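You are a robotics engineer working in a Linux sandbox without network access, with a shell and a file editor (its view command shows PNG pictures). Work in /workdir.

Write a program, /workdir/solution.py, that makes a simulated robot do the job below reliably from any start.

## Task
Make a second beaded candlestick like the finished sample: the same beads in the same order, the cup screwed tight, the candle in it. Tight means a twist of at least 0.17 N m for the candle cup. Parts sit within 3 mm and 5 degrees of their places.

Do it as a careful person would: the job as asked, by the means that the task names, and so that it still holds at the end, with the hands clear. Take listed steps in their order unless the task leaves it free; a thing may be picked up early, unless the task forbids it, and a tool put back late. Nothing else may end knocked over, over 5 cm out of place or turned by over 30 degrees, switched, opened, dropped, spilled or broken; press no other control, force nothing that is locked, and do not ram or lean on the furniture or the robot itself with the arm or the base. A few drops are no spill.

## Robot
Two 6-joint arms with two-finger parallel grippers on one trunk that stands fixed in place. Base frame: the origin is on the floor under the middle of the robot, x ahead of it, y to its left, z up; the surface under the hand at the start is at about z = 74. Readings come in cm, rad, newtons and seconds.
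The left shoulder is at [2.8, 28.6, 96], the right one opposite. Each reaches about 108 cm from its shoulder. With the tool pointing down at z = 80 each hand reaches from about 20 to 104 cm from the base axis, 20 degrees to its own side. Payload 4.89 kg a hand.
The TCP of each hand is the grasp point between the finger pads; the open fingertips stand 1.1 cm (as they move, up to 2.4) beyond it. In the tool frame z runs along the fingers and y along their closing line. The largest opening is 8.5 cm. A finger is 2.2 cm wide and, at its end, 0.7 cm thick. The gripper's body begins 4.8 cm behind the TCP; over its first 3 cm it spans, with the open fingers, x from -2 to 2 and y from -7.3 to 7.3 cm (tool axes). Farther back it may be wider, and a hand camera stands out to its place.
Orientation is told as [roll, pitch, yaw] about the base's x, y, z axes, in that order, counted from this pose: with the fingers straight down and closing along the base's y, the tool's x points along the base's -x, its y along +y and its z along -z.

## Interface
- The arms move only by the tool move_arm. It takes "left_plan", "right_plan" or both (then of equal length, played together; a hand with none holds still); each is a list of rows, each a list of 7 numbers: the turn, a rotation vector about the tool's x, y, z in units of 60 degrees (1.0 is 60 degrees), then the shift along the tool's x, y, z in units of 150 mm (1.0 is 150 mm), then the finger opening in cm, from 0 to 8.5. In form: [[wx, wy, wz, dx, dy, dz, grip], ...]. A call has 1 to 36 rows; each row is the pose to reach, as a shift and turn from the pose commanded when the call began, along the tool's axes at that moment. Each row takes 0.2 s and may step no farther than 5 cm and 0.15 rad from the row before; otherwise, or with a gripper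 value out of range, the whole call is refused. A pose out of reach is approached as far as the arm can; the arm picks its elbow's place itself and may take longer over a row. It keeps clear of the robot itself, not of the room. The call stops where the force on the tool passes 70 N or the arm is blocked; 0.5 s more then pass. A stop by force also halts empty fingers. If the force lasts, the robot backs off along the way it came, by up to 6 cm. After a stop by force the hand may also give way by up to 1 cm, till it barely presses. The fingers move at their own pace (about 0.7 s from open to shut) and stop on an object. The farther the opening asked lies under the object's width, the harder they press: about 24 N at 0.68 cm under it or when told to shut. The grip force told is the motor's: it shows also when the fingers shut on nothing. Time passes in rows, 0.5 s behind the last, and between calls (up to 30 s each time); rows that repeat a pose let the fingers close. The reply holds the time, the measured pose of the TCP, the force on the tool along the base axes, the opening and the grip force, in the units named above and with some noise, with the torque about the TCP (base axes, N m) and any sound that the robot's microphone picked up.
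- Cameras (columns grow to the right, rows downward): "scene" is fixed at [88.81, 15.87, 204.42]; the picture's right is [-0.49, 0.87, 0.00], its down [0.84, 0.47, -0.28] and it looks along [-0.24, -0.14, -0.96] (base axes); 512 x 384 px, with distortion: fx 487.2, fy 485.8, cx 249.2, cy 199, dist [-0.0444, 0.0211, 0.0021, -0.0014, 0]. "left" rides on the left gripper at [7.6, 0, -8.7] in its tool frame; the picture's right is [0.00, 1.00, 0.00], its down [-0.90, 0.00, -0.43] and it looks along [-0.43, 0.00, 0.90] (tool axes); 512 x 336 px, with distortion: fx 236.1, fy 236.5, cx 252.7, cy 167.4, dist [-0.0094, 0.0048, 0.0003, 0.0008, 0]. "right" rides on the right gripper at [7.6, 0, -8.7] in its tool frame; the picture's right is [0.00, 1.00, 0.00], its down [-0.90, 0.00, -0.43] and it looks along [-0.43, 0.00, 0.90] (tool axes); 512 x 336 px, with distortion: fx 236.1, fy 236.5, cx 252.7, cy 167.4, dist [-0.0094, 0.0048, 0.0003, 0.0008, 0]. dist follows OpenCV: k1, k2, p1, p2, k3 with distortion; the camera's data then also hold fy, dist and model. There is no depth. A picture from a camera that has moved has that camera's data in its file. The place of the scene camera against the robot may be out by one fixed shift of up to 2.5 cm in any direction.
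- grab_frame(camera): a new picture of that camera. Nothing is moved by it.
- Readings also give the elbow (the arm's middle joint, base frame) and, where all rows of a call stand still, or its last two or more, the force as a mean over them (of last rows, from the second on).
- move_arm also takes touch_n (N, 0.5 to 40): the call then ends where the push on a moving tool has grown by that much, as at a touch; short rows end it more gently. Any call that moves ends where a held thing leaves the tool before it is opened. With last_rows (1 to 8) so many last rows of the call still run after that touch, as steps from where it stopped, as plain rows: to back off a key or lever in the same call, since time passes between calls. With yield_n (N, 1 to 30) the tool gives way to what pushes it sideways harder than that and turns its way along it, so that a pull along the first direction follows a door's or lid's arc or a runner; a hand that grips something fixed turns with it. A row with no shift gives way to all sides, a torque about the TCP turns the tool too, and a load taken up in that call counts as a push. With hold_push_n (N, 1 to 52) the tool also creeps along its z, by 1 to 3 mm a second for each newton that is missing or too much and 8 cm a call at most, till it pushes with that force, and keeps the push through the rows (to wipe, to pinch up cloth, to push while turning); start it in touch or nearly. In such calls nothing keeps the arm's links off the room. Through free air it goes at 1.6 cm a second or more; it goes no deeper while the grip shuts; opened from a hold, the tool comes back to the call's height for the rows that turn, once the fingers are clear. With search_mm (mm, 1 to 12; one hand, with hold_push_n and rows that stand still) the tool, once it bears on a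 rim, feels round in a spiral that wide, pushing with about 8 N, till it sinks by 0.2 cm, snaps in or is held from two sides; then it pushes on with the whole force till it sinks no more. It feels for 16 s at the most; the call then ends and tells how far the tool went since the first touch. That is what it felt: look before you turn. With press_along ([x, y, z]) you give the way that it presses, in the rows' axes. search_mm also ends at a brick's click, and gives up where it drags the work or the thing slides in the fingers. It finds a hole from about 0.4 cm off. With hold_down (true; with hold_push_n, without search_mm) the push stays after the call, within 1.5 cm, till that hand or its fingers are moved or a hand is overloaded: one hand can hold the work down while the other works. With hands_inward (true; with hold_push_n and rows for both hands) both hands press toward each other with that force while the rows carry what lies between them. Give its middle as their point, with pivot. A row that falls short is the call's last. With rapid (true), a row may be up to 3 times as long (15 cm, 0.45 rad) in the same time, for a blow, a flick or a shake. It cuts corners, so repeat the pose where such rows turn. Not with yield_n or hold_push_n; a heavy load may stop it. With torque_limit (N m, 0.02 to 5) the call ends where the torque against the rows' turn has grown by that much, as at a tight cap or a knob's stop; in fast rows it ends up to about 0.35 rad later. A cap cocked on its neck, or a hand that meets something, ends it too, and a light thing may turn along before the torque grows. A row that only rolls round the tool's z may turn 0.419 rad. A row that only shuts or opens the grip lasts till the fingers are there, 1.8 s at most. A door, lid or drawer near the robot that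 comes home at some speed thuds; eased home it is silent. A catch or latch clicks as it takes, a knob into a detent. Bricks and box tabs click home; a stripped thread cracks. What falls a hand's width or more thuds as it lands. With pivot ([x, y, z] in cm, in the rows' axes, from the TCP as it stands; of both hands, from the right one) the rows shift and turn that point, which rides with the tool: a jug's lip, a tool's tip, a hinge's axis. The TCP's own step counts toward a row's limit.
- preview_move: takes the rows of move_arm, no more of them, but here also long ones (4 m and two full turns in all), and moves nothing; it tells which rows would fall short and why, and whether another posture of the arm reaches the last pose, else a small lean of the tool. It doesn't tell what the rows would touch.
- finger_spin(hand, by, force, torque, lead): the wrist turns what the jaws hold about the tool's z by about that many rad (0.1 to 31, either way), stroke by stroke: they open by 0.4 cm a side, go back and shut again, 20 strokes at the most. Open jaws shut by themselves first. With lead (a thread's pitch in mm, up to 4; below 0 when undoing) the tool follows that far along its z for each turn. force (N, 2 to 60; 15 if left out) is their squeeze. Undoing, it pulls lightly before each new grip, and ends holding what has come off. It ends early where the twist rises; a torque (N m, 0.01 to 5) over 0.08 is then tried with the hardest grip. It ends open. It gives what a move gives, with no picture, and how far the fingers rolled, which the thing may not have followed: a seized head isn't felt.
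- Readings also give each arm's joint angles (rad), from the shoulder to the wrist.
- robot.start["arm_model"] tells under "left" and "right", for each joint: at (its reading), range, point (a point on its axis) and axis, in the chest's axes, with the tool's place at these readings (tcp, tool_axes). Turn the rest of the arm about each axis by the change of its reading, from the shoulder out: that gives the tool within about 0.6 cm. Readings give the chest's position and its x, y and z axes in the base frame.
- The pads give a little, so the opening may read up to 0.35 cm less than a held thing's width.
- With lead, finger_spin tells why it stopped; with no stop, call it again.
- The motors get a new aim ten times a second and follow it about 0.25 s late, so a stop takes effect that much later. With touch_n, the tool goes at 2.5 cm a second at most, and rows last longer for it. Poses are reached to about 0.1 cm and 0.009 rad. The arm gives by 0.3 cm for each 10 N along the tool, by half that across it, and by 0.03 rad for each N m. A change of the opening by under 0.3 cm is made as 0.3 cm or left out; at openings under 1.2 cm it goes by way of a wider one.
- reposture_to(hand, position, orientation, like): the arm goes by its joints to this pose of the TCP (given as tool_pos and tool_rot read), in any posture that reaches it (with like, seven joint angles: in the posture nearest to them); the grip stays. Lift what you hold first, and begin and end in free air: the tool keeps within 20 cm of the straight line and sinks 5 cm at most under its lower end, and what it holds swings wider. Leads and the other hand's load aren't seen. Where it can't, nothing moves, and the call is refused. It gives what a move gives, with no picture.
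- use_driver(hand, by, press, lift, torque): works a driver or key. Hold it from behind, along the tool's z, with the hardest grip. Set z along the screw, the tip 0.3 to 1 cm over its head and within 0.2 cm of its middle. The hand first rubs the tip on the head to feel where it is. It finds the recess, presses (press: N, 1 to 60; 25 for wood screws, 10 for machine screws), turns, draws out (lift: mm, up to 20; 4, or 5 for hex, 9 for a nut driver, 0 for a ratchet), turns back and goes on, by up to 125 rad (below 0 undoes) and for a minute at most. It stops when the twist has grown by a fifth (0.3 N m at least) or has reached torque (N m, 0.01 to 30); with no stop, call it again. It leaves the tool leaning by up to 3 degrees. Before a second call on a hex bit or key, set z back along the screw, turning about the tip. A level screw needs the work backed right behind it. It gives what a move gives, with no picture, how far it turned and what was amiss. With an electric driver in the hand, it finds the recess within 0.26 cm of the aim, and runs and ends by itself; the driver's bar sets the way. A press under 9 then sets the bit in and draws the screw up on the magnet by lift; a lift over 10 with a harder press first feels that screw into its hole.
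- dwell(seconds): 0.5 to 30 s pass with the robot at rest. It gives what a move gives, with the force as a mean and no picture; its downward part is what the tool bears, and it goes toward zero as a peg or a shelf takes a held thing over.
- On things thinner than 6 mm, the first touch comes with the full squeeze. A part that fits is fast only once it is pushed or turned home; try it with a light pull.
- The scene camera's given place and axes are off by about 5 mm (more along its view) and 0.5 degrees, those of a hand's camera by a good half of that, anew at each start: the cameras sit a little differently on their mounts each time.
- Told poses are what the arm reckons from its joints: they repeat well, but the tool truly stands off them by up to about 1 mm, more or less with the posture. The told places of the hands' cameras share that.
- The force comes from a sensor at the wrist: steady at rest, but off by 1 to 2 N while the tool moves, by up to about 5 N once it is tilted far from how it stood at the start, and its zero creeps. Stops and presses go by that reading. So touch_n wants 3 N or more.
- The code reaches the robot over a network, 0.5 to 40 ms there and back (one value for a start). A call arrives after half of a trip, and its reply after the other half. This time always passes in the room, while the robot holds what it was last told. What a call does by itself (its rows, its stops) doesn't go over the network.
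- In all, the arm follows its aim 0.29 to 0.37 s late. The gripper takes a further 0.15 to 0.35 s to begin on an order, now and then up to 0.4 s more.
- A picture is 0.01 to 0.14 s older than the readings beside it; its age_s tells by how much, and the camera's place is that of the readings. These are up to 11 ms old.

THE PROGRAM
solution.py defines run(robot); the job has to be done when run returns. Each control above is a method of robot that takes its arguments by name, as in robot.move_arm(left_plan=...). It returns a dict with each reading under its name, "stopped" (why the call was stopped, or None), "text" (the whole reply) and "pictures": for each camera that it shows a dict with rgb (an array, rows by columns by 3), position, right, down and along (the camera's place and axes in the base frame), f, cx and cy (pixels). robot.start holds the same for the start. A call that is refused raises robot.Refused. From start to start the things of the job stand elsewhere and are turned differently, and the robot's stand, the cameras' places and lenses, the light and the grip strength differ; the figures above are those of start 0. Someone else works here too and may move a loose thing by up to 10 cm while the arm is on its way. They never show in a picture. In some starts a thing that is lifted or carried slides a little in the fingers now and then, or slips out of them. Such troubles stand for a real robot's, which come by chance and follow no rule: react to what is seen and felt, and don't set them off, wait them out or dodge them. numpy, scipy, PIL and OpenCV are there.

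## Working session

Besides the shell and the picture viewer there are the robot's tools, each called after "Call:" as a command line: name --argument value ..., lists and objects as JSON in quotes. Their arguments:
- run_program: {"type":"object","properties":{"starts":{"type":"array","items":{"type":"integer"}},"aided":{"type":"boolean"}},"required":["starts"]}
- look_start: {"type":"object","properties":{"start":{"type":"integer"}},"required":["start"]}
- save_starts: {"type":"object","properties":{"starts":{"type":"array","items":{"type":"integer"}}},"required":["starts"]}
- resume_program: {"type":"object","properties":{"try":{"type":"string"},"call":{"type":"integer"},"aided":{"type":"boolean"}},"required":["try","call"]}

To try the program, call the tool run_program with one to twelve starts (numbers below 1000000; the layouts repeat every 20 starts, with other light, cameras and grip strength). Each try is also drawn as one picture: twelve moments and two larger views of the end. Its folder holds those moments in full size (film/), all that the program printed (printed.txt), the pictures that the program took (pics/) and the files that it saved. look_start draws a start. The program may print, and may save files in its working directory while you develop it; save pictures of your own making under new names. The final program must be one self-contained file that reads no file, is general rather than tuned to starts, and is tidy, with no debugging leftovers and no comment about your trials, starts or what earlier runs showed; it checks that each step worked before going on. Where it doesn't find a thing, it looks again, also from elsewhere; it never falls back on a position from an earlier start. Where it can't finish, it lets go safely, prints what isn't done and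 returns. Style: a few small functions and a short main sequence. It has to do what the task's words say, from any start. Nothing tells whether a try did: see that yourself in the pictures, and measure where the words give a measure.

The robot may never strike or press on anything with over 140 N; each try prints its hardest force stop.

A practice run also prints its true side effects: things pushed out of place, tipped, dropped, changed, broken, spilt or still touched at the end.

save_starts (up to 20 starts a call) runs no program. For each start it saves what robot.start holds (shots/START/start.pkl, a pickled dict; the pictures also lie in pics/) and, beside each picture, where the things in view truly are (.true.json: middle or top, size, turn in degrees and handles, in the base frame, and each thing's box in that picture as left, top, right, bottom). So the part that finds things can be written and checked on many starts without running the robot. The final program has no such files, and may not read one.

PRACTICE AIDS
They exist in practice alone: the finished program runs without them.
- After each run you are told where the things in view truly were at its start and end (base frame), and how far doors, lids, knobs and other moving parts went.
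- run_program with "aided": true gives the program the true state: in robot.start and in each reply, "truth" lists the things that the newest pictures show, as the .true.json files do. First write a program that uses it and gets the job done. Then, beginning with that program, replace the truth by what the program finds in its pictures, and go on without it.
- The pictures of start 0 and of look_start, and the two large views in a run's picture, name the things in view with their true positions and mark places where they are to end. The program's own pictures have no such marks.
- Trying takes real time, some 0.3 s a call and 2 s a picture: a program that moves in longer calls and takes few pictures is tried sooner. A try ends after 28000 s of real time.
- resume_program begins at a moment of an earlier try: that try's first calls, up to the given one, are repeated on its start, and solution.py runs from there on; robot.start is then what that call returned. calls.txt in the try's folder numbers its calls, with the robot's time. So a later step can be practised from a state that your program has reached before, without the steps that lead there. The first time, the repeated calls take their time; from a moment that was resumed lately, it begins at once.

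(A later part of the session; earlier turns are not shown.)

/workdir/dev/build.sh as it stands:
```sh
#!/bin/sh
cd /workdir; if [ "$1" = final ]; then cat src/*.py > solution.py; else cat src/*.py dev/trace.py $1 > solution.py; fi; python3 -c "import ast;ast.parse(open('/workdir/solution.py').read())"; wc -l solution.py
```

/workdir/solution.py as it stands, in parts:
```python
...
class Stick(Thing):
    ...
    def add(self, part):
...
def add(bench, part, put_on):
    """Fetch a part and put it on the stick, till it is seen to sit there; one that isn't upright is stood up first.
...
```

```bash
cd /workdir && cat src/30_see.py src/40_arm.py
```

```text
# ---------------------------------------------------------------- finding and measuring

RING = circle(40)


def leaning(tilts, count=24):
    """Directions all round, at each of the tilts (degrees) from the vertical."""
    return [np.sin(tilt) * side + np.cos(tilt) * UP for tilt in np.radians(tilts)
            for side in circle(max(1, round(count * np.sin(tilt))))]


def surface(profile, centre, axis):
    profile = np.reshape(profile, (-1, 1, 2))
    return centre + (profile[..., :1] * RING + profile[..., 1:] * UP).reshape(-1, 3) @ frame(axis).T


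def outline(view, thing, centre, axis):
    """Points on the edges that a thing shows in a view, their outward normals, and which lie on a hole."""
    sight = view.eye - centre
    pieces = sorted(thing.pieces, key=lambda piece: abs(piece[:, 1].mean() - sight @ axis))
    holes = [(r, z) for r, z in thing.holes if np.sign(z) * unit(sight - z * axis) @ axis > 0.3]
    loops = [hull(view, surface(profile, centre, axis)) for profile in pieces + holes]
    found = []
    for index, (points, pixels, normals) in enumerate(loops):
        shown = np.ones(len(points), bool)
        covers = loops[:index] + ([] if isinstance(thing, Stick) else loops[index + 1:len(pieces)])
        for _, rim, outward in covers if index < len(pieces) else []:
            shown &= (pixels @ outward[::3].T - dot(rim, outward)[::3]).max(1) > 1.5
        found.append((points[shown], normals[shown], np.full(shown.sum(), index >= len(pieces))))
    return [np.concatenate(column) for column in zip(*found)]


def hull(view, cloud):
    """Evenly spaced points round a cloud as a view shows it, their pixels and their outward normals."""
    flat = view.pixels(cloud)
    loop = cv2.convexHull(flat.astype(np.float32), returnPoints=False)[:, 0]
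    loop = np.append(loop, loop[0])
    sides = np.diff(flat[loop], axis=0)
    length = np.append(0, np.cumsum(norm(sides, axis=1)))
    marks = np.arange(0, length[-1], max(1.5, length[-1] / 300))
    points = np.stack([np.interp(marks, length, column) for column in cloud[loop].T], 1)
    return points, view.pixels(points), unit(sides)[np.searchsorted(length, marks, "right") - 1, ::-1] * (1, -1)


def edges(view, colour, pixels, normals, holes, reach):
    """How far along each normal the likeliest edge lies, and how clear it is (0 to 1)."""
    offsets = np.arange(-reach - 1.25, reach + 1.26, 0.25)
    line = pixels[:, None] + offsets[:, None] * normals[:, None]
    strip = sum(sample(view.rgb, line + side * normals[:, None, ::-1] * (1, -1)) for side in (-1.2, -0.4, 0.4, 1.2)) / 4
    like = view.likeness[colour]
    colour_ends = (sample(like, line - 2 * normals[:, None]) - sample(like, line + 2 * normals[:, None]))[:, 3:-3]
    rows, offsets = np.arange(len(pixels)), offsets[3:-3]
    lighter = (strip[:, 6:] - strip[:, :-6]).sum(-1) > 0

    def peak(values, favour):
        slope = norm(values[:, 6:] - values[:, :-6], axis=-1) * (lighter | ~holes[:, None])
        best = np.argmax((slope * favour)[:, 2:-2], 1) + 2
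        before, here, after = (slope[rows, best + k] for k in (-2, 0, 2))
        shift = 0.25 * (before - after) / np.minimum(before - 2 * here + after, -1e-6)
        return offsets[best] + shift.clip(-0.5, 0.5), here * (np.abs(shift) < 1.5)

    rough, strength = peak(strip, np.exp(-0.5 * (offsets / reach) ** 2) * (0.3 + colour_ends.clip(0) * ~holes[:, None]))
    fine, _ = peak(strip ** 2.2, np.abs(offsets - rough[:, None]) < 0.9)
    return fine, np.minimum(strength / (6 + 0.07 * strip.mean((1, 2))), 1) ** 2


def misfit(view, thing, centre, axis, reach):
    """The outline's points in view, how their pixels move as they do, their errors and their weights."""
    points, normals, holes = outline(view, thing, centre, axis)
    pixels = view.pixels(points)
    shown = sample(view.clear, pixels) > 0.9
    shown[:1] |= not shown.any()
    points, normals, holes, pixels = points[shown], normals[shown], holes[shown], pixels[shown]
    error, clarity = edges(view, thing.colour, pixels, normals, holes, reach)
    slopes = dot(view.pixels(points + 0.001 * np.eye(3)[:, None]) - pixels, normals).T / 0.001
    return points, slopes, error, clarity / (1 + (3 * error / reach) ** 2) ** 2


def fit(views, thing, spread, pose=None, reaches=(7, 6, 5, 4, 3, 2, 2, 2)):
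    """Centre and axis that lay the outline on the views' edges. spread: how far x, y, z and the lean may be off."""
    centre, axis = pose or (thing.centre, thing.axis)
    spread, moved = np.append(spread, spread[3]), np.zeros(5)
    sideways = frame(axis)[:, :2]
    for reach in reaches:
        prior = 1 / ((spread * reach / 2) ** 2 + moved ** 2 / 4)
        matrix, pull = np.diag(prior), -prior * moved
        for view in views:
            points, slopes, error, weight = misfit(view, thing, centre, axis, reach)
            rows = np.hstack([slopes, np.cross(points - centre, slopes) @ sideways])
            matrix, pull = matrix + rows.T * weight @ rows / 2, pull + rows.T @ (weight * error) / 2
        step = np.linalg.solve(matrix, pull)
        centre, axis, moved = centre + step[:3], turn(sideways @ step[3:]) @ axis, moved + step
    return centre, axis


def contrast(view, like, mask, thing, centre, axis, shifts):
    """How well a thing's outline, moved by each of the shifts, encloses a patch of its colour (up to 1)."""
    points, normals, holes = outline(view, thing, centre, axis)
    pixels, normals = view.pixels(points[~holes]), normals[~holes]
    inner, outer = pixels - 1.5 * normals, pixels + 2 * normals
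    moves = (view.pixels(centre + shifts) - view.pixels(centre))[:, None]
    return ((sample(like, inner + moves) - sample(like, outer + moves)) * sample(mask, outer + moves)).mean(1)


def grid(span, step):
    steps = np.arange(-span, span + step / 2, step)
    return np.stack(np.meshgrid(steps, steps, 0, indexing="ij"), -1)[:, :, 0]


def without(view, things, first=0):
    """The view's clear pixels, less those of the things, from the given piece of each on."""
    mask = view.clear.copy()
    for thing in things:
        for piece in thing.pieces[first:]:
            view.cover(mask, surface(piece, thing.centre, thing.axis))
    return mask


def spot(view, thing, around, span, sticks=()):
    """Places (score, centre, axis) near a point where a view seems to show the thing at rest, the best first."""
    mask = without(view, sticks, 0 if thing.colour in ("yellow", "orange", "cream", "white", "black") else 1)
    like = cv2.GaussianBlur(view.likeness[thing.colour] * mask, (0, 0), 0.8)
    plane = grid(span, 0.3) + (*around[:2], BOARD + 1)
    flat = view.at(like, plane)
    blobs = cv2.GaussianBlur(flat, (0, 0), thing.radius * 2) - cv2.GaussianBlur(flat, (0, 0), thing.radius * 4)
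    peaks = (blobs == cv2.dilate(blobs, np.ones((7, 7)))) & (blobs > 0.08)
    shifts = grid(max(0.8, min(thing.top, 3) / 2 + thing.radius / 4), 0.15).reshape(-1, 3)
    shape = thing.dome if isinstance(thing, Stick) else thing
    places = []
    for peak in plane[peaks][np.argsort(-blobs[peaks])[:5]]:
        trials = []
        for axis in leaning(thing.rests, 6 if thing.is_bead and thing.top > thing.radius / 2 else 24):
            height = TABLE if isinstance(thing, Stick) else (TABLE + BOARD) / 2 + thing.depth(axis)
            seen = max(height, peak[2])
            centre = view.eye + (peak - view.eye) * (seen - view.eye[2]) / (peak[2] - view.eye[2])
            centre[2] = height
            scores = contrast(view, like, mask, shape, centre, axis, shifts) - 0.04 * thing.top * (axis[2] < 1)
            trials.append((scores.max(), centre + shifts[scores.argmax()], axis))
        places.append(max(trials, key=lambda trial: trial[0]))
    return sorted(places, key=lambda place: -place[0])


def borne_out(view, thing, pose=None):
    """The share of a thing's outline that lies on edges of the view."""
    weights = misfit(view, thing, *(pose or (thing.centre, thing.axis)), 3)[3]
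    return weights.sum() / max(len(weights), 15)


def measure(views, thing, spread):
    """Set a thing's centre and axis to what suits the views best, whichever way it leans."""
    def evidence(centre, axis, reach=3):
        return sum((misfit(view, thing, centre, axis, reach)[3] - 0.35).sum() for view in views)

    first = fit(views, thing, spread)
    others = [max(leaning([tilt]), key=lambda axis: evidence(first[0], axis, 6))
              for tilt in range(0, max(thing.rests) + 1, 18)]
    poses = [fit(views, thing, (*spread[:3], 0.2), (thing.centre, axis)) for axis in others]
    best = max(poses, key=lambda pose: evidence(*pose))
    thing.centre, thing.axis = best if evidence(*best) > evidence(*first) + 4 else first
    if thing.is_bead and thing.axis[2] < 0:
        thing.axis = -thing.axis


def reconcile(views, thing):
    """Shift views from different poses by the millimetre or two by which they disagree on a thing's place."""
    pose = fit(views, thing, (0.3, 0.3, 0.3, 0.1))
    centres = [fit([view], thing, (0.2, 0.2, 0.2, 0.02), pose)[0] for view in views]
    thing.centre = np.mean(centres, 0)
    for view, centre in zip(views, centres):
        view.eye = view.eye + thing.centre - centre


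def fit_mount(views, stick, centre):
    """The error of a hand camera's mount and the stick's centre that suit its views, and how well they do (0 to 1)."""
    views, total = [copy(view) for view in views], np.zeros(9)
    prior = 1 / np.array([0.3] * 3 + [0.007] * 3 + [2, 2, 0.01]) ** 2
    for reach in (9, 9, 7, 7, 5, 4, 3, 2.5, 2, 2, 2):
        matrix, pull = np.diag(prior), -prior * total
        for view in views:
            points, slopes, error, weight = misfit(view, stick, centre, UP, reach)
            rows = np.hstack([-slopes @ view.axes, -np.cross(points - view.eye, slopes) @ view.axes, slopes])
            matrix, pull = matrix + rows.T * weight @ rows, pull + rows.T @ (weight * error)
        step = np.linalg.solve(matrix, pull)
        total, centre = total + step, centre + step[6:]
        for view in views:
            view.remount(step[:6])
    return total[:6], centre, [borne_out(view, stick, (centre, UP)) for view in views]


def shown_at(view, part, centre):
    """How well a view shows an upright part at a place (up to 1), by its colour and its width."""
    toward = unit((view.eye - centre) * (1, 1, 0))
    side, like = np.cross(UP, toward), view.likeness[part.colour] * view.clear
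    face = [centre + 0.45 * part.width * (np.cos(a) * toward + np.sin(a) * side) + UP * up * part.top
            for a in np.linspace(-1, 1, 7) for up in (0, 0.25, 0.5)]
    flanks = [centre + side * s * (part.width / 2 + 0.35) for s in (-1, 1)]
    return view.at(like, np.array(face)).mean() - 0.4 * view.at(like, np.array(flanks)).mean()


def read_beads(view, centre, beads):
    """The full stack of beads, from the foot up, that suits a view best; None if it leaves a bead in doubt."""
    @lru_cache(maxsize=None)
    def score(part, level):
        return shown_at(view, part, centre + UP * (level + part.seat))

    stacks, full = [(0.0, 1.0, Stick.DOME, [])], []
    while stacks:
        stacks = [(total + part.rise * score(part, level), min(least, score(part, level)),
                   round(level + part.rise, 2), parts + [part])
                  for total, least, level, parts in stacks for part in beads if part not in parts]
        stacks.sort(key=lambda stack: -stack[0] / (stack[2] - Stick.DOME))
        full += [stack for stack in stacks if 0.4 < Stick.TIP - stack[2] <= 1.5]
        stacks = [stack for stack in stacks if Stick.TIP - stack[2] > 1.5][:10]
    _, least, _, parts = max(full, key=lambda stack: stack[0], default=(0, 0, 0, None))
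    return parts if least > 0.25 else None

# ---------------------------------------------------------------- arms

TRUNK = ((23, 92), (18, 115))           # how far ahead the hands stay of the robot's trunk, and up to which height
BACK = (-12, 0, 8, 150)                 # a cylinder that keeps the elbows off the robot's back and head


def finger_reach(opening):
    """How far the fingertips stand beyond the TCP; they swing on an arc."""
    return 1.1 + 5.7 * (np.sqrt(1 - (opening / 11.43 - 0.1045) ** 2) - 0.768)


def hand_balls(opening):
    """Balls (x, y, z, radius) in the tool frame that cover the hand; the first twelve are the fingers."""
    half, tip = opening / 2, finger_reach(opening)
    fingers = [(x, s * (half + r), tip - back, r + 0.1) for s in (-1, 1) for x in (-0.6, 0.6)
               for back, r in ((0.5, 0.4), (1.5, 0.65), (2.8, 0.7))]
    links = [(0, s * y, z, r) for s in (-1, 1)
             for y, z, r in ((half + 1.8, tip - 5, 1.6), (half / 2 + 4, -4.6, 1.9), (5.2, -7, 2.1), (2, -7.6, 2.4))]
    wrist = [(0, 0, z, 4.2) for z in (-12, -16, -20, -24, -27.5)]
    return np.array(fingers + links + wrist + [(8.3, 0, -10, 2.1), (5.5, 0, -11.6, 1), (-4, 0, -10, 2.7)])


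def finger_hulls(opening):
    """Convex clouds in the tool frame that cover what the hand's camera sees of the hand."""
    half, tip = opening / 2, finger_reach(opening)
    pad = [(1.15, half, tip), (1.15, half + 0.8, tip), (1.15, half, tip - 3.8), (1.4, half + 2.2, tip - 3)]
    link = [(1.4, half + 0.2, tip - 3.8), (1.6, half + 2.2, tip - 2.8), (2, half / 2 + 5.5, -3.5), (2, 7.3, -6),
            (2, half / 2, -4.6)]
    palm = [(2, y, z) for y in (-7, 7) for z in (-5.4, -7)]
    return [np.concatenate([np.multiply(cloud, (x, y, 1)) for x in (-1, 1)]) for y in (-1, 1) for cloud in (pad, link, palm)]


def gap_to(balls, obstacles):
    """Least gap between balls (..., n, 4) and upright cylinders (x, y, radius, top)."""
    side = norm(balls[..., None, :2] - obstacles[:, :2], axis=-1) - obstacles[:, 2]
    over = balls[..., 2:3] - obstacles[:, 3]
    gap = np.hypot(np.maximum(side, 0), np.maximum(over, 0)) + np.minimum(np.maximum(side, over), 0)
    return (gap - balls[..., 3:]).min((-1, -2))


class Arm:
    """Kinematics, clearance and moves of one arm. pos and rot are the pose that it was last told."""

    def __init__(self, robot, name):
        self.robot, self.name, self.side = robot, name, 1 if name == "left" else -1
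        model = robot.start["arm_model"][name]
        point = np.array(model["point"] + [model["tcp"]]) + robot.start["chest position"]
        self.base, self.limits = point[0], np.array(model["range"])[[0, 1, 3, 4, 5, 6]]
        self.across = (point[[1, 4, 5]] - point[0]) @ model["axis"][1]
        self.upper, self.fore = norm(np.cross(point[[3, 4]] - point[[1, 3]], model["axis"][1]), axis=1)
        self.knuckle, self.tool = np.abs(np.array(model["axis"][5:]) @ (point[7] - point[5]))
        self.opening, self.mount = OPEN, None       # mount: the camera's error, once it is known
        self.bias = np.zeros(3)                     # how far off its aim the last part went on, in the tool frame
        self.take(robot.start, stopped=True)
        self.release()

    def take(self, reply, stopped):
        """Note a reply. After a stop the arm's aim is where it stands."""
        self.reply = reply
        pos = np.array(reply[self.name + "_tool_pos"], float)
        rot = Rotation.from_euler("xyz", reply[self.name + "_tool_rot"]).as_matrix() @ TOOL_DOWN
        self.measured = pos, rot
        share = 1 if stopped else 0.15
        if stopped:
            self.pos, self.rot = pos, rot
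        self.pos = self.pos + share * (pos - self.pos)
        self.rot = turn(share * rotvec(rot @ self.rot.T)) @ self.rot

    def reading(self, what):
        return np.array(self.reply[f"{self.name}_{what}"])

    def snap(self):
        """A view from the hand's camera, with the fingers blanked."""
        view = View(self.robot.grab_frame(camera=self.name)["pictures"][self.name])
        if self.mount is not None:
            view.remount(self.mount)
        pos, rot = self.measured
        for cloud in finger_hulls(self.reading("grip_width")):
            view.cover(view.clear, pos + cloud @ rot.T)
        return view

    def hold(self, part):
        """Note how a part sits in the hand: its centre (offset) and its axis (stem) in the tool frame."""
        pos, rot = self.measured
        self.held, self.offset, self.stem = part, (part.centre - pos) @ rot, part.axis @ rot
        self.load = part.balls()
        self.load[:, :3] = (self.load[:, :3] - pos) @ rot

    def carry_along(self):
        """Put the held part where the hand now has it."""
        pos, rot = self.measured
        self.held.centre, self.held.axis = pos + rot @ self.offset, rot @ self.stem

    def release(self):
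        self.held, self.load, self.picked_at = None, np.zeros((0, 4)), None

    def is_empty(self):
        return self.reading("grip_width") < 0.6

    def grips(self, part):
        return abs(self.reading("grip_width") - part.width + 0.1) < 0.35 and self.reading("grasp_force") > 5

    def azimuth(self, point):
        return np.arctan2(point[1] - self.base[1], point[0] - self.base[0])

    def joints(self, pos, rot):
        """Joint angles for tool poses, with the elbow up; NaN where out of reach or near a limit."""
        x, z = rot[..., 0], rot[..., 2]
        wrist = pos - self.tool * z - self.base
        with np.errstate(invalid="ignore"):
            azimuth = np.arctan2(wrist[..., 1], wrist[..., 0]) - np.arcsin(self.across[2] / norm(wrist[..., :2], axis=-1))
            out = np.stack([np.cos(azimuth), np.sin(azimuth), 0 * azimuth], -1)
            across = np.cross(UP, out)
            knuckle = unit(np.cross(z, across))
            wrist = wrist - self.knuckle * knuckle
            far, high = dot(wrist, out), wrist[..., 2]
            elbow = np.arccos((far ** 2 + high ** 2 - self.upper ** 2 - self.fore ** 2) / (2 * self.upper * self.fore))
        shoulder = np.arctan2(far, high) - np.arctan2(self.fore * np.sin(elbow), self.upper + self.fore * np.cos(elbow))
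        q = np.stack([-self.side * azimuth, shoulder, elbow,
                      shoulder + elbow + np.arctan2(knuckle[..., 2], dot(knuckle, out)),
                      np.arccos(np.clip(-self.side * dot(z, across), -1, 1)),
                      -self.side * np.arctan2(dot(np.cross(x, knuckle), z), -dot(x, knuckle))], -1)
        good = ((q > self.limits[:, 0] + 0.08) & (q < self.limits[:, 1] - 0.08)).all(-1)
        return np.where((good & (elbow > 0.2) & (np.sin(q[..., 4]) > 0.35))[..., None], q, np.nan)

    def links(self, q):
        """Tool positions, tool rotations and balls that cover the arm, for rows of joint angles."""
        q = q.T[..., None]
        out = np.concatenate([np.cos(q[0]), -self.side * np.sin(q[0]), 0 * q[0]], 1)
        across = np.cross(UP, out)

        def leaning(angle):
            return np.sin(angle) * out + np.cos(angle) * UP

        elbow = self.base + self.upper * leaning(q[1])
        wrist = elbow + self.fore * leaning(q[1] + q[2])
        knuckle = leaning(q[1] + q[2] - q[3] + np.pi / 2)
        z = np.sin(q[4]) * np.cross(across, knuckle) - self.side * np.cos(q[4]) * across
        x = -np.cos(q[5]) * knuckle + self.side * np.sin(q[5]) * np.cross(z, knuckle)
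        upper, fore, hand = (across * a for a in self.across)
        centres = [self.base + upper + t * (elbow - self.base) for t in (0.5, 0.75, 1)]
        centres += [elbow + fore + t * (wrist - elbow) for t in np.linspace(0, 1, 8)]
        centres += [wrist + fore + t * (hand - fore) for t in (-0.25, 0.5)]
        centres += [wrist + hand + t * knuckle for t in (-2, 2, 6)]
        radii = np.broadcast_to(np.array([7] * 4 + [5] * 8 + [4.4] * 4)[:, None], (len(x), 16, 1))
        return (wrist + hand + self.knuckle * knuckle + self.tool * z, np.stack([x, np.cross(z, x), z], -1),
                np.concatenate([np.stack(centres, 1), radii], -1))

    def clearance(self, q, obstacles, opening=None):
        """Least gap of arm, hand and load to the obstacles; behind the fingers also to the table and the trunk."""
        pos, rot, arm = self.links(q)
        local = np.concatenate([self.load, hand_balls(self.opening if opening is None else opening)])
        hand = np.repeat(local[None], len(q), 0)
        hand[..., :3] = pos[:, None] + local[:, :3] @ rot.transpose(0, 2, 1)
        balls = np.concatenate([hand, arm], 1)
        body = balls[:, len(self.load) + 12:]
        floor = (body[..., 2] - body[..., 3]).min(1) - TABLE - 1.0
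        trunk = np.minimum(*((np.maximum(hand[..., 0] - front, hand[..., 2] - top) - hand[..., 3]).min(1)
                             for front, top in TRUNK))
        return np.minimum(gap_to(balls, obstacles), np.minimum(floor, trunk))

    def rate(self, pos, rot, obstacles, opening=None, margin=1.0):
        """Cost of each pose, from the way there and the lack of room; infinite if it can't be taken."""
        q = self.joints(pos, rot)
        cost, good = np.full(len(q), np.inf), np.isfinite(q[:, 0])
        if good.any():
            gap = self.clearance(q[good], obstacles, opening)
            cramped = np.maximum(0, 1 - gap / (margin + 2)) + np.maximum(0, np.abs(q[good, 2] - 1.35) - 0.85)
            way = np.abs(q[good] - self.angles()).max(1)
            cost[good] = np.where(gap > margin, 0.3 * way + cramped + 0.1 * np.abs(q[good, 5]), np.inf)
        return cost

    def angles(self):
        return self.reading("joint angles")[[0, 1, 3, 4, 5, 6]]

    def follow(self, positions, rotations, **options):
        """Go through the poses, one for each row. Tells whether the last one was reached without a stop."""
        while len(positions):
            turns = rotvec(self.rot.T @ rotations[:36])
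            count = np.argmax(np.append(norm(turns, axis=1) > 2.9, True))
            rows = [[*(w / np.radians(60)), *((p - self.pos) @ self.rot / 15), self.opening]
                    for w, p in zip(turns[:count], positions)]
            reply = self.robot.move_arm(**{self.name + "_plan": np.array(rows).tolist()}, **options)
            self.pos, self.rot = positions[count - 1], rotations[count - 1]
            stopped = bool(reply["stopped"]) or norm(reply[self.name + "_tool_pos"] - self.pos) > 0.6
            self.take(reply, stopped)
            if self.held and self.is_empty():
                raise Failed(f"the {self.held.name} slipped out of the fingers")
            if stopped:
                return False
            positions, rotations = positions[count:], rotations[count:]
        return True

    def line(self, pos, rot=None, step=2.5, hold=0, **options):
        """Move the TCP straight, in rows of at most step."""
        swing = np.zeros(3) if rot is None else rotvec(rot @ self.rot.T)
        count = int(max(norm(pos - self.pos) / step, norm(swing) / 0.12)) + 1
        share = np.minimum(np.arange(1, count + hold + 1) / count, 1)[:, None]
        return self.follow(self.pos + share * (pos - self.pos), turn(share * swing) @ self.rot, **options)

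    def grip(self, opening):
        self.opening = opening
        self.line(self.pos)
        return float(self.reading("grip_width"))

    def spin(self, angle, torque):
        """Screw on what stands between the fingers. Tells whether the twist rose to the torque."""
        self.take(self.robot.finger_spin(hand=self.name, by=angle, force=15, torque=torque, lead=1.0), stopped=True)
        return "rose to the torque" in self.reply["text"]

    def ladder(self, q):
        """Joint angles that raise the tool straight up by 2 cm a rung; beyond its reach the arm rises from the shoulder."""
        pos, rot, _ = self.links(q[None])
        rungs = [q]
        for rung in self.joints(pos + np.arange(2, 35, 2)[:, None] * UP, rot):
            rungs.append(rung if np.abs(rung - rungs[-1]).max() < 0.3 else rungs[-1] - (0, 0.025, 0, 0.025, 0, 0))
        return rungs

    def route(self, goal, obstacles):
        """Joint angles, row by row, of the shortest clear way, raised at either end as far as needed."""
        start = self.joints(self.pos, self.rot)
        start = start if np.isfinite(start[0]) else self.angles()
        up, down = self.ladder(start), self.ladder(goal)
        best, best_gap = None, -np.inf
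        wanted = min(2.0, self.clearance(np.array([start, goal]), obstacles).min() - 0.1)
        lifts = (0, 2, 4, 7, 11, 17)
        for first, last in sorted(((a, b) for a in lifts for b in lifts), key=sum):
            path = np.concatenate([up[:first + 1], np.linspace(up[first], down[last], 60), down[last::-1]])
            pos, rot, _ = self.links(path)
            steps = np.maximum(norm(np.diff(pos, axis=0), axis=1) / 4.2,
                               norm(rotvec(rot[1:] @ rot[:-1].transpose(0, 2, 1)), axis=1) / 0.135)
            done = np.append(0, np.cumsum(steps + 1e-9))
            pace = np.repeat([0.4] + [1.0] * int(done[-1]) + [0.6, 0.2], 2)
            marks = done[-1] * np.cumsum(pace) / pace.sum()
            path = np.stack([np.interp(marks, done, angle) for angle in path.T], 1)
            sag = min(pos[0, 2], pos[-1, 2], TABLE + 12) - pos[:, 2].min()
            gap = min(self.clearance(path, obstacles).min(), 2.5 - 3 * sag)
            if gap > best_gap:
                best, best_gap = path[1::2], gap
            if gap >= wanted:
                break
        if best_gap < min(wanted - 0.5, 0.5):
            raise Failed(f"no clear way for the {self.name} arm")
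        return best

    def travel(self, pos, rot, obstacles, opening=None):
        """Go to a pose through free air."""
        goal = self.joints(pos, rot)
        if not np.isfinite(goal[0]):
            raise Failed(f"a pose is out of the {self.name} arm's reach")
        self.opening = self.opening if opening is None else opening
        path = np.concatenate([self.route(goal, obstacles), [goal] * SETTLE])
        if not self.follow(*self.links(path)[:2]):
            raise Failed(f"the {self.name} arm was stopped on its way")
```

```bash
cd /workdir && cat src/50_bench.py
```

```text
# ---------------------------------------------------------------- the table

YAWS = turn(np.radians(np.arange(0, 360, 7.5))[:, None] * UP)
STANCES = np.array([swing(UP, lean) @ yaw @ TOOL_DOWN for lean in leaning((0, 15, 30, 45)) for yaw in YAWS[::2]])
WIDE, NEAR, SIDE, AHEAD = (-2, 0, 33), (6, 0, 8), (-3, 0, 13), (0, 0, 4.5)     # a view's target in the tool frame
PLANE = grid(75, 1) + (65, 10, TABLE)
VIVID = ("red", "orange", "pink", "purple", "teal", "green")


def lookouts(scene):
    """Points all over the mat, which the scene camera shows; the first two lie in its halves, the third between them."""
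    mat = cv2.morphologyEx(np.uint8(scene.at(scene.likeness["mat"], PLANE) > 0.5), cv2.MORPH_OPEN, np.ones((3, 3)))
    if mat.sum() < 300:
        raise Failed("the mat is not in sight")
    patch = cv2.connectedComponents(cv2.dilate(mat, np.ones((7, 7))))[1] * mat
    points = PLANE[patch == np.bincount(patch[mat > 0]).argmax()]
    middle, (first, second), angle = cv2.minAreaRect(np.float32(points[:, :2]))
    axes = turn(np.radians(angle + 90 * (second > first)) * UP)
    return [(*middle, TABLE) + axes @ (along, across, 0) for along, across in
            ((-18, 0), (18, 0), (0, 0), (-32, -14), (-32, 14), (0, 18), (32, 14), (32, -14), (0, -18))]


def is_beaded(view, centre):
    """Whether bright colours stand over a foot; None if the view doesn't show enough of its stem."""
    stem = centre + np.linspace(Stick.DOME, Stick.TIP, 40)[:, None] * UP + 0.7 * circle(8)[:, None]
    shown = view.at(view.clear, stem).mean()
    vivid = view.at(view.clear * sum(view.likeness[colour] for colour in VIVID), stem).mean()
    return bool(vivid > 0.2 * shown) if shown > 0.6 else None


class Bench:
    """The table as it was last seen, and the arm that is at work on it."""

    def __init__(self, robot):
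        self.arms = [Arm(robot, name) for name in ("left", "right")]
        self.arm, self.wide = self.arms[0], None
        self.beads, self.cup, self.candle = kit()
        self.loose = self.beads + [self.cup, self.candle]
        self.sticks = self.stick, self.sample = Stick("foot"), Stick("sample", 1.95, 28)
        self.lookouts, self.bare = [], np.zeros(PLANE.shape[:2], np.uint8)      # bare: where the mat was last seen bare

    def obstacles(self, *skip):
        """Cylinders that the arm at work keeps clear of. Till the sticks are found, one covers all the table."""
        cylinders = [BACK] + [(*arm.pos[:2], 12, 150) for arm in self.arms if arm is not self.arm]
        if self.stick.centre is None:
            return np.array(cylinders + [(0, 0, 200, TABLE + self.sample.top)])
        return np.array(cylinders + [cylinder for thing in [*self.sticks, *self.loose] for cylinder in (
            () if thing.centre is None or thing in skip or thing is self.arm.held else thing.cylinders())])

    def park(self):
        """Draw the arm at work back and up, to its own side."""
        arm = self.arm
        azimuth = arm.azimuth(self.lookouts[2]) + arm.side * 0.9
        arm.travel(arm.base + turn(azimuth * UP) @ (44, 0, 16), turn(azimuth * UP) @ TOOL_DOWN, self.obstacles())

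    def use(self, arm):
        if arm is not self.arm:
            self.park()
            self.arm = arm

    def work_at(self, point, shunned=()):
        """Set the arm to work that best reaches a point and the stick; its camera is calibrated the first time."""
        def strain(arm):
            across = max(-arm.side * arm.azimuth(place) for place in (point, self.stick.centre))
            return (max(apart(point, arm.base) - 5, apart(self.stick.centre, arm.base), 76) + 40 * max(across - 0.7, 0)
                    + 6 * shunned.count(arm) + (arm is not self.arm))

        self.use(min(self.arms, key=strain))
        if self.arm.mount is None:
            self.calibrate()

    def look(self, target, local, yaw=None, pitch=0):
        """A view with the target at a place in the tool frame: from above, or as near a yaw and pitch as can be."""
        arm, places = self.arm, target - STANCES @ local
        off = np.arccos(np.minimum(-STANCES[:, 2, 2], 1))
        if yaw is not None:
            wanted = turn((arm.azimuth(target) + np.radians(yaw)) * UP) @ turn((0, -np.radians(pitch), 0)) @ TOOL_DOWN
            off = off / 2 * (pitch == 0) + norm(rotvec(STANCES @ wanted.T), axis=1)
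        with suppress(Failed):          # where the arm falls short, the view from there has to do
            best = cheapest(arm.rate(places, STANCES, self.obstacles(), OPEN) + 3 * off, "pose to look from")
            arm.travel(places[best], STANCES[best], self.obstacles(), OPEN)
        return arm.snap()

    def look_at_side(self, stick, yaw, height=12):
        view = self.look(stick.centre + height * UP, SIDE, yaw, 30)
        self.follow_sticks(view)
        return view

    def find_sticks(self):
        """Look the mat over for the two brass feet, the bare one and the sample's, and for the loose parts."""
        views, feet, points = [], {False: [], True: [], None: []}, list(self.lookouts)
        while points:
            point = points.pop(0)
            self.use(min(self.arms, key=lambda arm: max(apart(point, arm.base), 70) + (arm is not self.arm)))
            views.append(self.look(point, WIDE, 110 * (len(views) // 3) or None))
            for score, centre, _ in spot(views[-1], self.stick, point, 45):
                if score > 0.33 and views[-1].on_mat(centre):
                    feet[is_beaded(views[-1], centre)].append((score, *centre))
            if len(views) > 1 and feet[False] and feet[True]:
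                self.stick.centre, self.sample.centre = (np.array(max(feet[beaded])[1:]) for beaded in (False, True))
                return [self.notice(view) for view in views]
            if len(views) in (2, 4, 6):
                known = np.reshape(feet[False] + feet[True], (-1, 4))[:, 1:]
                points[:0] = [np.array(place[1:]) for place in sorted(feet[None], reverse=True)
                              if (apart(known, place[1:]) > 5).all()][:1]
        raise Failed("the bare foot and the sample were not both found")

    def follow_sticks(self, view):
        """Give each stick in view the place that suits the view best. Tells whether one was moved."""
        moved = False
        for stick, other in (self.sticks, self.sticks[::-1]):
            seen = [centre for score, centre, _ in spot(view, stick, stick.centre, 16)
                    if score > 0.3 and apart(centre, stick.centre) < apart(centre, other.centre)]
            if seen:
                poses = [fit([view], stick.foot, (0.5, 0.5, 0.01, 0.001), (start, UP)) for start in (stick.centre, seen[0])]
                centre = poses[np.argmax([borne_out(view, stick.foot, pose) for pose in poses] + np.array([0.05, 0]))][0]
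                moved |= apart(centre, stick.centre) > 1.5
                stick.centre = centre * (1, 1, 0) + TABLE * UP
        return moved

    def calibrate(self):
        """Find the error of the hand camera's mount from five views of the stick."""
        for _ in range(4):
            views, centres = [], []
            for yaw, pitch in ((0, 0), (0, -30), (-90, 0), (0, 30), (90, 0)):
                views.append(self.look(self.stick.centre + self.stick.top * UP, AHEAD, yaw, pitch))
                if self.follow_sticks(views[-1]):
                    break
                centres.append(self.stick.centre)
            else:
                fits = [fit_mount(views, self.stick, centre) for centre in (*centres, np.mean(centres, 0))]
                mount, centre, shares = max(fits, key=lambda found: sum(found[2]))
                if min(shares) > 0.4:
                    self.arm.mount, self.stick.centre = mount, centre
                    return
        raise Failed("the foot could not be measured")

    def read_sample(self):
        """The sample's beads from the foot up, once two sides of it read alike."""
        self.work_at(self.sample.centre)
        readings = []
        for yaw in (0, -45, 45, -90, 90, 20, -20):
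            readings.append(read_beads(self.look_at_side(self.sample, yaw), self.sample.centre, self.beads))
            if readings[-1] and readings[-1] in readings[:-1]:
                return readings[-1]
        raise Failed("the sample's beads could not be read")

    def notice(self, view, doubted=()):
        """Bring the places of things up to date from a wide view. Each place goes to the part that suits it best."""
        self.wide, places = view, []
        self.follow_sticks(view)
        clear = without(view, self.sticks)
        shown = (view.at(clear, PLANE) > 0.9) & (apart(PLANE, view.eye) < 45)
        self.bare[shown] = view.at(view.likeness["mat"], PLANE)[shown] > 0.5
        for part in self.loose:
            if part.score and view.at(clear, part.centre + (part.radius + 0.5) * circle(12)).min() < 0.5:
                places.append((part.score, part, part.centre, part.axis))
            usual = 0.75 if part.is_bead and part.colour != "black" else 0.5
            places += [(score / usual * (1 if view.on_mat(centre) else 0.6), part, centre, axis)
                       for score, centre, axis in spot(view, part, view.eye, 55, self.sticks)
                       if sum(other is part and apart(place, centre) < 2 for other, place in doubted) < 2]
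            part.score = 0.0
        for score, part, centre, axis in sorted(places, key=lambda place: -place[0]):
            taken = any(other.score and apart(other.centre, centre) < 1.8 for other in self.loose)
            if score > 0.4 and not part.score and not taken:
                part.score, part.centre, part.axis = score, centre, axis

    def locate(self, part, shunned):
        """Look for a part, where it was and then all over the mat, till a near view bears it out. Gives that view."""
        doubted, points = [], [part.centre] * 2 * (part.centre is not None) + self.lookouts * 2
        for count, point in enumerate(points):
            yaw = 110 * (count + len(shunned)) or None
            target = part.centre if part.score else point
            self.work_at(target, shunned)
            self.notice(self.look(target, WIDE, yaw), doubted)
            if not part.score or apart(part.centre, target) > 12:
                continue
            view = self.look(part.centre + max(0, part.top * part.axis[2] - 1.5) * UP, NEAR, yaw)
            for score, part.centre, part.axis in spot(view, part, part.centre, 4, self.sticks)[:1]:
                measure([view], part, (0.4, 0.4, 0.3, 0.1))
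                if score > 0.25 and borne_out(view, part) > (0.4 if self.wide.on_mat(part.centre) else 0.65):
                    return view
            doubted.append((part, part.centre))
            part.score = 0.0
        raise Failed(f"the {part.name} was not found")

    def free_places(self, near):
        """The best places on bare mat: near a point, well away from tall things and in easy reach from above."""
        points = PLANE[::2, ::2][cv2.distanceTransform(self.bare, cv2.DIST_L2, 5)[::2, ::2] > 5.2]
        tall = np.array([cylinder[:2] for cylinder in self.obstacles() if cylinder[3] > TABLE + 6])
        room = norm(points[:, None, :2] - tall, axis=-1).min(1)
        strain = np.abs(apart(points, self.arm.base) - 58)
        cost = apart(points, near) + 4 * np.maximum(strain - 18, 0) + 3 * np.maximum(18 - room, 0)
        return list(islice((point for point in points[np.argsort(cost)] if np.isfinite(
            self.arm.rate(point + 2.4 * UP, YAWS[::4] @ TOOL_DOWN, self.obstacles(), OPEN)).sum() > 3), 25))

    def shows_on_stick(self, part, height):
        """Whether a look from one side or another shows the part on the stick, with its centre at a height."""
        views = (self.look_at_side(self.stick, yaw, max(height - 3, 12)) for yaw in (0, 60, -60))
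        return any(shown_at(view, part, self.stick.centre + height * UP) > 0.15 for view in views)
```

```bash
cd /workdir && cat src/60_job.py
```

```text
# ---------------------------------------------------------------- handling

GRASPS = np.array([yaw @ turn((0, pitch, 0)) @ TOOL_DOWN
                   for yaw in YAWS for pitch in np.radians(np.arange(-60, 61, 7.5)) for _ in range(3)])
ASIDE = np.resize((0, -0.55, 0.55), len(GRASPS))    # how far the pads' middle lies beside the point of contact
PLAY = 1.1                                          # how much wider than a part the fingers open
LIFT = 4 * UP
AIMS = ((6.5, 2.5, 3.0), (1.5, -1.0, 3.0))          # the stick's top from the held part's end, in the tool frame
SEARCH = ((0, 1), (0.14, 6), (0.07, 6), (0.26, 10), (0.1, 6))      # rings of places to feel at: radius and count
TWISTS = (0.28, 0.28, 0.22, 0.19)                   # N m; the lower ones are for fingers that slip at the higher


def grasps(part, tip_level, view):
    """TCP places and costs of all the grasps at one hold; the view shows the boards and pegs under the fingertips."""
    axis = part.axis @ GRASPS
    if part.is_bead:
        axis = axis * np.where(axis[:, 2:] > 0, -1, 1)
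    edge = ASIDE[:, None] + np.linspace(-1.1, 1.1, 5)
    overhang = -(edge * axis[:, :1]).min(1)
    level = 0 * overhang + part.waist if tip_level is None else tip_level + overhang + 0.75 * np.maximum(-axis[:, 2], 0)
    contact = part.centre + level[:, None] * part.axis
    sides = np.outer((-1, 1), part.width / 2 + np.array([0.45, 0.85, 1.25])).reshape(-1, 1)
    tips = contact[:, None, None] + edge[..., None, None] * GRASPS[:, None, None, :, 0] + (
        sides * GRASPS[:, None, :, 1] + 0.5 * GRASPS[:, None, :, 2])[:, None]
    under = tips * (1, 1, 0) + TABLE * UP
    floor = np.where(view.at(view.likeness["mat"], under) > 0.5, TABLE, BOARD)
    depth = np.minimum(0.5 + (tips[..., 2] - floor - 0.15).min((1, 2)) / -GRASPS[:, 2, 2], 0.75)
    pegs = view.at(view.likeness["wood"], under + (PEG - TABLE - 0.3) * UP).mean((1, 2))
    pitch, lean = np.arccos(np.minimum(-GRASPS[:, 2, 2], 1)), np.arccos(np.clip(-axis[:, 2], -1, 1))
    skew = np.abs(axis[:, 1])
    drop = np.maximum(part.bottom + overhang - depth * axis[:, 2] - level, 0)
    local = np.stack([ASIDE, 0 * ASIDE, np.maximum(depth, 0.3) - finger_reach(part.width)], 1)
    body = hand_balls(part.width + PLAY)[12:]
    room = (dot(body[:, :3] + local[:, None], axis[:, None]) - body[:, 3]).min(1) + level - part.bottom
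    cost = (4 * (0.75 - depth) + 6 * np.maximum(0.3 - depth, 0) + 15 * pegs + 0.6 * np.abs(ASIDE) + 4 * skew
            + pitch ** 2 + 3 * (pitch > 0.01) * (part.axis[2] == 1)
            + np.where(room > 1.3, lean ** 2 + 2 * drop, 7 + 3 * np.maximum(lean - 2, 0)))
    rounded = part.is_bead and part.top > 0.75 * part.radius and part.top < part.radius
    cost[(skew > (0.6 if rounded else 0.15)) | (lean > 2) & (tip_level is not None)] = np.inf
    return contact + (GRASPS @ local[..., None])[..., 0], cost


def best_grasp(bench, part, view, failed):
    """The best grasp that the arm can come to and lift from, unlike those that failed: its rotation, place and start."""
    for part.width, tip_level in part.holds:
        places, cost = grasps(part, tip_level, view)
        starts = places - (3.3 + part.top) * GRASPS[..., 2]
        for rot in failed:
            cost += 2 * np.maximum(0, np.abs(GRASPS[..., 1] @ rot[:, 1]) - 0.8) / 0.2
        cost[np.isnan(bench.arm.joints(places, GRASPS)[:, 0])] = np.inf
        some = np.argsort(cost)[:min(600, np.isfinite(cost).sum())]
        cost = cost[some] + sum(bench.arm.rate(poses[some], GRASPS[some], bench.obstacles(part), part.width + PLAY, 0.1)
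                                for poses in (places, starts, places + LIFT)) / 2
        if np.isfinite(cost).any():
            break
    best = some[cheapest(cost, f"grasp of the {part.name}")]
    return GRASPS[best], places[best], starts[best]


def settle(part, slack):
    """Take a part that leans by less than slack degrees as upright, on the mat or a board if it is that near."""
    if part.axis[2] > np.cos(np.radians(slack)):
        part.axis, floor = UP, part.centre[2] + part.bottom
        nearest = min((TABLE, BOARD), key=lambda height: abs(height + 0.1 - floor))
        part.centre = part.centre + (nearest - floor) * UP * (abs(nearest + 0.1 - floor) < 0.3)


def pick_up(bench, part, shunned, failed):
    """Find a part, measure it from two places, grip it, see how it sits in the fingers and lift it."""
    views = [bench.locate(part, shunned)]
    arm, slack = bench.arm, min(7 + 3 * len(failed), 12)
    for _ in range(3):
        settle(part, slack)
        rot, place, start = best_grasp(bench, part, views[0], failed)
        if len(views) > 1 and norm(start - arm.pos) < 1.5 and norm(rotvec(rot @ arm.rot.T)) < 0.3:
            break
        arm.travel(start, rot, bench.obstacles(), part.width + PLAY)
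        views.append(arm.snap())
        reconcile(views, part)
        measure(views, part, (0.3, 0.3, 0.3, 0.1))
        if min(borne_out(view, part) for view in views) < 0.35:
            raise Failed(f"the {part.name} is not where it was seen")
    else:
        settle(part, slack)
        rot, place, start = best_grasp(bench, part, views[0], failed)
        arm.travel(start, rot, bench.obstacles())
    failed.append(rot)
    arm.line(start, rot)
    arrived = arm.line(place, step=0.4, hold=1, touch_n=5) or norm(arm.pos - place) < 0.25
    if arrived:
        arm.grip(0)
    if not (arrived and arm.grips(part)):
        arm.grip(part.width + PLAY)
        arm.line(start)
        raise Failed(f"the {part.name} was not gripped")
    part.centre = part.centre - (part.centre - arm.measured[0]) @ rot[:, 1] * rot[:, 1]
    part.centre, part.axis = fit([arm.snap()], part, (0.12, 0.12, 0.04, 0.01))
    arm.hold(part)
    arm.picked_at = arm.pos, arm.rot
    arm.line(arm.pos + LIFT, step=1)


def let_go(arm, way):
    """Open the fingers a little and draw them back from the part."""
    part = arm.held
    arm.carry_along()
    arm.release()
    arm.grip(part.width + PLAY)
    arm.line(arm.pos - way * arm.rot[:, 2], step=1.5)


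def resting_pose(bench):
    """A pose that puts the held part on free mat: upright if the grasp allows, else lying, its top toward the arm."""
    arm, part = bench.arm, bench.arm.held
    stem = -arm.stem if part.is_bead and arm.stem[2] > 0 else arm.stem
    points, upright = bench.free_places(part.centre), swing(arm.rot @ stem, UP) @ arm.rot
    for tilt in np.radians(part.rests):
        rots = YAWS @ turn(tilt * unit(np.cross(UP, upright[:, 2]))) @ upright
        for point in points:
            places = point + part.depth(rots[0] @ stem) * UP - rots @ arm.offset
            cost = 4 * (rots @ stem) @ unit((point - arm.base) * (1, 1, 0)) + sum(
                arm.rate(places + shift, rots, bench.obstacles(), part.width + PLAY, 0.1)
                for shift in (0, LIFT, -(3.3 + part.top) * rots[..., 2]))
            if np.isfinite(cost).any():
                return places[np.argmin(cost)], rots[np.argmin(cost)]
    return None


def set_down(bench):
    """Put the held part on a free place or, failing that, back where it was picked up."""
    arm, free = bench.arm, resting_pose(bench)
    place, rot = free or arm.picked_at
    arm.travel(place + LIFT, rot, bench.obstacles())
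    if arm.line(place + 0.8 * UP, step=0.5, touch_n=5):
        arm.line(place - 0.3 * UP, step=0.15, touch_n=3.5)
    let_go(arm, 3.3 + arm.held.top)
    if not free:
        raise Failed(f"no free place is in the {arm.name} arm's reach")


def check_hold(arm, view):
    """Measure anew how the part sits in the fingers; one that has slid or turned there has to be gripped again."""
    part, offset = arm.held, arm.offset
    arm.carry_along()
    turned = fit([view], part, (0.04, 0.04, 0.2, 0.08))[1][2] < np.cos(np.radians(8))
    part.centre, part.axis = fit([view], part, (0.04, 0.04, 0.2, 0.03))
    slid = norm((part.centre - arm.measured[0]) @ arm.measured[1] - offset) > 0.25 or borne_out(view, part) < 0.3
    if slid or turned:
        raise Failed(f"the {part.name} has slid in the fingers")


def aim(bench):
    """Hover over the stick, measure its top and the held part, and give the TCP's place at which the two meet."""
    arm, part, stick = bench.arm, bench.arm.held, bench.stick
    rots, end = YAWS @ TOOL_DOWN, arm.offset + part.bottom * arm.stem
    for attempt in range(4):
        top = stick.centre + stick.top * UP
        cost = sum(arm.rate(top - rots @ (end + shift), rots, bench.obstacles(stick)) for shift in (*AIMS, (0, 0, -3)))
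        rot = rots[cheapest(cost + attempt * (rots[..., 0] @ arm.rot[:, 0]), "pose over the stick")]
        views = []
        for shift in AIMS:
            arm.travel(top - rot @ (end + shift), rot, bench.obstacles())
            views.append(arm.snap())
            check_hold(arm, views[-1])
            views[-1].clear = without(views[-1], [part])
            if bench.follow_sticks(views[-1]):
                break
        else:
            centre, axis = fit(views, stick, (0.4, 0.4, 0.05, 0.005))
            if min(borne_out(view, stick, (centre, axis)) for view in views) > 0.35:
                stick.centre = (centre + stick.top * axis) * (1, 1, 0) + TABLE * UP
                arm.hold(part)
                return stick.centre + stick.top * UP + arm.rot @ (arm.bias - arm.offset - part.bottom * arm.stem)
    raise Failed("the stick could not be measured")


def feel(arm, meet, depth):
    """Let the held part down to a depth under a place, or till it touches. Gives the depth that it came to."""
    height = max(arm.pos[2], meet[2] + 0.55) * UP
    arm.line(arm.pos * (1, 1, 0) + height)
    arm.line(meet * (1, 1, 0) + height, hold=1)
    if arm.line(meet + 0.5 * UP, step=0.4, touch_n=4):
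        arm.line(meet - depth * UP, step=0.15, hold=1, touch_n=4)
    return meet[2] - arm.measured[0][2]


def feel_on(arm, meet, depth, enough):
    """Try rings of places, each round those where the held part sank deepest, till it sinks deep enough."""
    middle, offsets, depths = np.zeros(3), [], []
    for radius, count in SEARCH:
        for offset in middle + radius * circle(count):
            offsets.append(offset)
            depths.append(feel(arm, meet + offset, depth))
            if depths[-1] > enough:
                arm.bias = (arm.bias + 0.6 * offset @ arm.rot).clip(-0.15, 0.15)
                return
        middle = np.average(offsets, 0, np.exp(20 * np.array(depths)))
    arm.line(arm.pos + 3 * UP)
    raise Failed(f"the {arm.held.name} did not go on")


def thread_bead(bench, meet):
    """Put the bead on the rod, take it down as far as the hand can go and let it slide home."""
    arm, stick = bench.arm, bench.stick
    feel_on(arm, meet, 1.3, 0.9)
    way = min(stick.top - stick.level - 0.2, 5.5)
    arm.line(arm.pos + (meet[2] - way - arm.pos[2]) * UP, step=0.4, touch_n=6)
    let_go(arm, way + 3)


def screw_cup(bench, meet):
    """Set the cup on the rod's end, which it is once it sinks deeper than beside its hole, spin it down and
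    tighten it by its dish, where the fingers have the longest lever. Tells whether it came tight."""
    arm, cup, stick = bench.arm, bench.cup, bench.stick
    rim = feel(arm, meet + 0.55 * arm.rot[:, 1], 1.0)
    feel_on(arm, meet, rim + 0.9, rim + 0.33)
    arm.release()
    seated = any(arm.spin(31, 0.12) for _ in range(3))
    dish = TABLE + stick.seat(cup) + cup.waist - 0.5 + finger_reach(2 * cup.radius)
    arm.grip(2 * cup.radius + PLAY)
    arm.line(arm.pos * (1, 1, 0) + dish * UP, step=0.3, hold=1, touch_n=5)
    tight = seated and any(arm.spin(2, torque) for torque in TWISTS)
    arm.grip(2 * cup.radius + PLAY)
    arm.line(arm.pos + 6 * UP, step=1.5)
    return tight


def set_candle(bench, meet):
    """Lower the candle into the cup till it stands on the cup's floor."""
    arm = bench.arm
    feel_on(arm, meet, 2.5, 1.5)
    let_go(arm, 6.5)


def recover(bench):
    """After a step that failed: set down what is still held, or note where it was lost."""
    arm = bench.arm
    if arm.held and not arm.is_empty():
        set_down(bench)
    elif arm.held:
        arm.carry_along()
        arm.held.centre[2], arm.held.score = TABLE + 1, 0.0
        arm.release()


def add(bench, part, put_on):
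    """Fetch a part and put it on the stick, till it is seen to sit there; one that isn't upright is stood up first.
    Gives what put_on told."""
    shunned, failed = [], []
    for _ in range(10):
        try:
            recover(bench)
            pick_up(bench, part, shunned, failed)
            if bench.arm.rot[2, 2] > -0.999 or bench.arm.stem[2] > -0.995:
                continue
            told = put_on(bench, aim(bench))
            if bench.shows_on_stick(part, bench.stick.seat(part)):
                bench.loose.remove(part)
                bench.stick.add(part)
                return told
            part.centre, part.score = bench.stick.centre, 0.0
        except (Failed, bench.arm.robot.Refused) as trouble:
            print(f"Trying again: {trouble}.")
            shunned.append(bench.arm)
    raise Failed(f"the {part.name} is not on the stick")


def run(robot):
    bench = Bench(robot)
    try:
        bench.lookouts = lookouts(View(robot.start["pictures"]["scene"]))
        bench.use(bench.arms[1])
        bench.find_sticks()
        for part in bench.read_sample():
            add(bench, part, thread_bead)
        if not add(bench, bench.cup, screw_cup):
            raise Failed("the cup did not come tight")
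        add(bench, bench.candle, set_candle)
        print("The candlestick is finished.")
    except (Failed, robot.Refused) as trouble:
        done = ", ".join(part.name for part in bench.stick.parts) or "nothing"
        print(f"The candlestick is not finished: {trouble}. Fitted so far: {done}.")
    for step in (recover, Bench.park):
        try:
            step(bench)
        except (Failed, robot.Refused) as trouble:
            print(f"The hand is not clear: {trouble}.")
```

```bash
cd /workdir; sh dev/build.sh final; python3 - <<'E'
import ast,re,collections
s=open('solution.py').read()
t=ast.parse(s)
names=collections.Counter(re.findall(r'[A-Za-z_][A-Za-z_0-9]*',s))
defs=set()
for n in ast.walk(t):
    if isinstance(n,(ast.FunctionDef,ast.ClassDef)): defs.add(n.name)
    elif isinstance(n,ast.Name) and isinstance(n.ctx,ast.Store): defs.add(n.id)
    elif isinstance(n,ast.Attribute) and isinstance(n.ctx,ast.Store): defs.add(n.attr)
    elif isinstance(n,ast.arg): defs.add(n.arg)
    elif isinstance(n,ast.alias): defs.add(n.asname or n.name)
print([d for d in defs if names[d]<2])
print([(i+1,len(l)) for i,l in enumerate(s.split('\n')) if len(l)>122])
print(sorted([(n.end_lineno-n.lineno+1,n.name) for n in ast.walk(t) if isinstance(n,ast.FunctionDef)],reverse=True)[:12])
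E
python3 -m pyflakes solution.py 2>&1 | head; head -5 solution.py
```

```text
1194 solution.py
['run']
[(478, 125), (660, 124), (820, 124)]
[(33, 'pick_up'), (28, 'grasps'), (26, 'route'), (23, 'aim'), (22, 'spot'), (22, 'links'), (20, 'run'), (20, 'edges'), (20, 'add'), (19, 'notice'), (19, 'joints'), (18, 'locate')]
python3.13: No module named pyflakes
from contextlib import suppress
from copy import copy
from functools import cached_property, lru_cache
from itertools import islice
```

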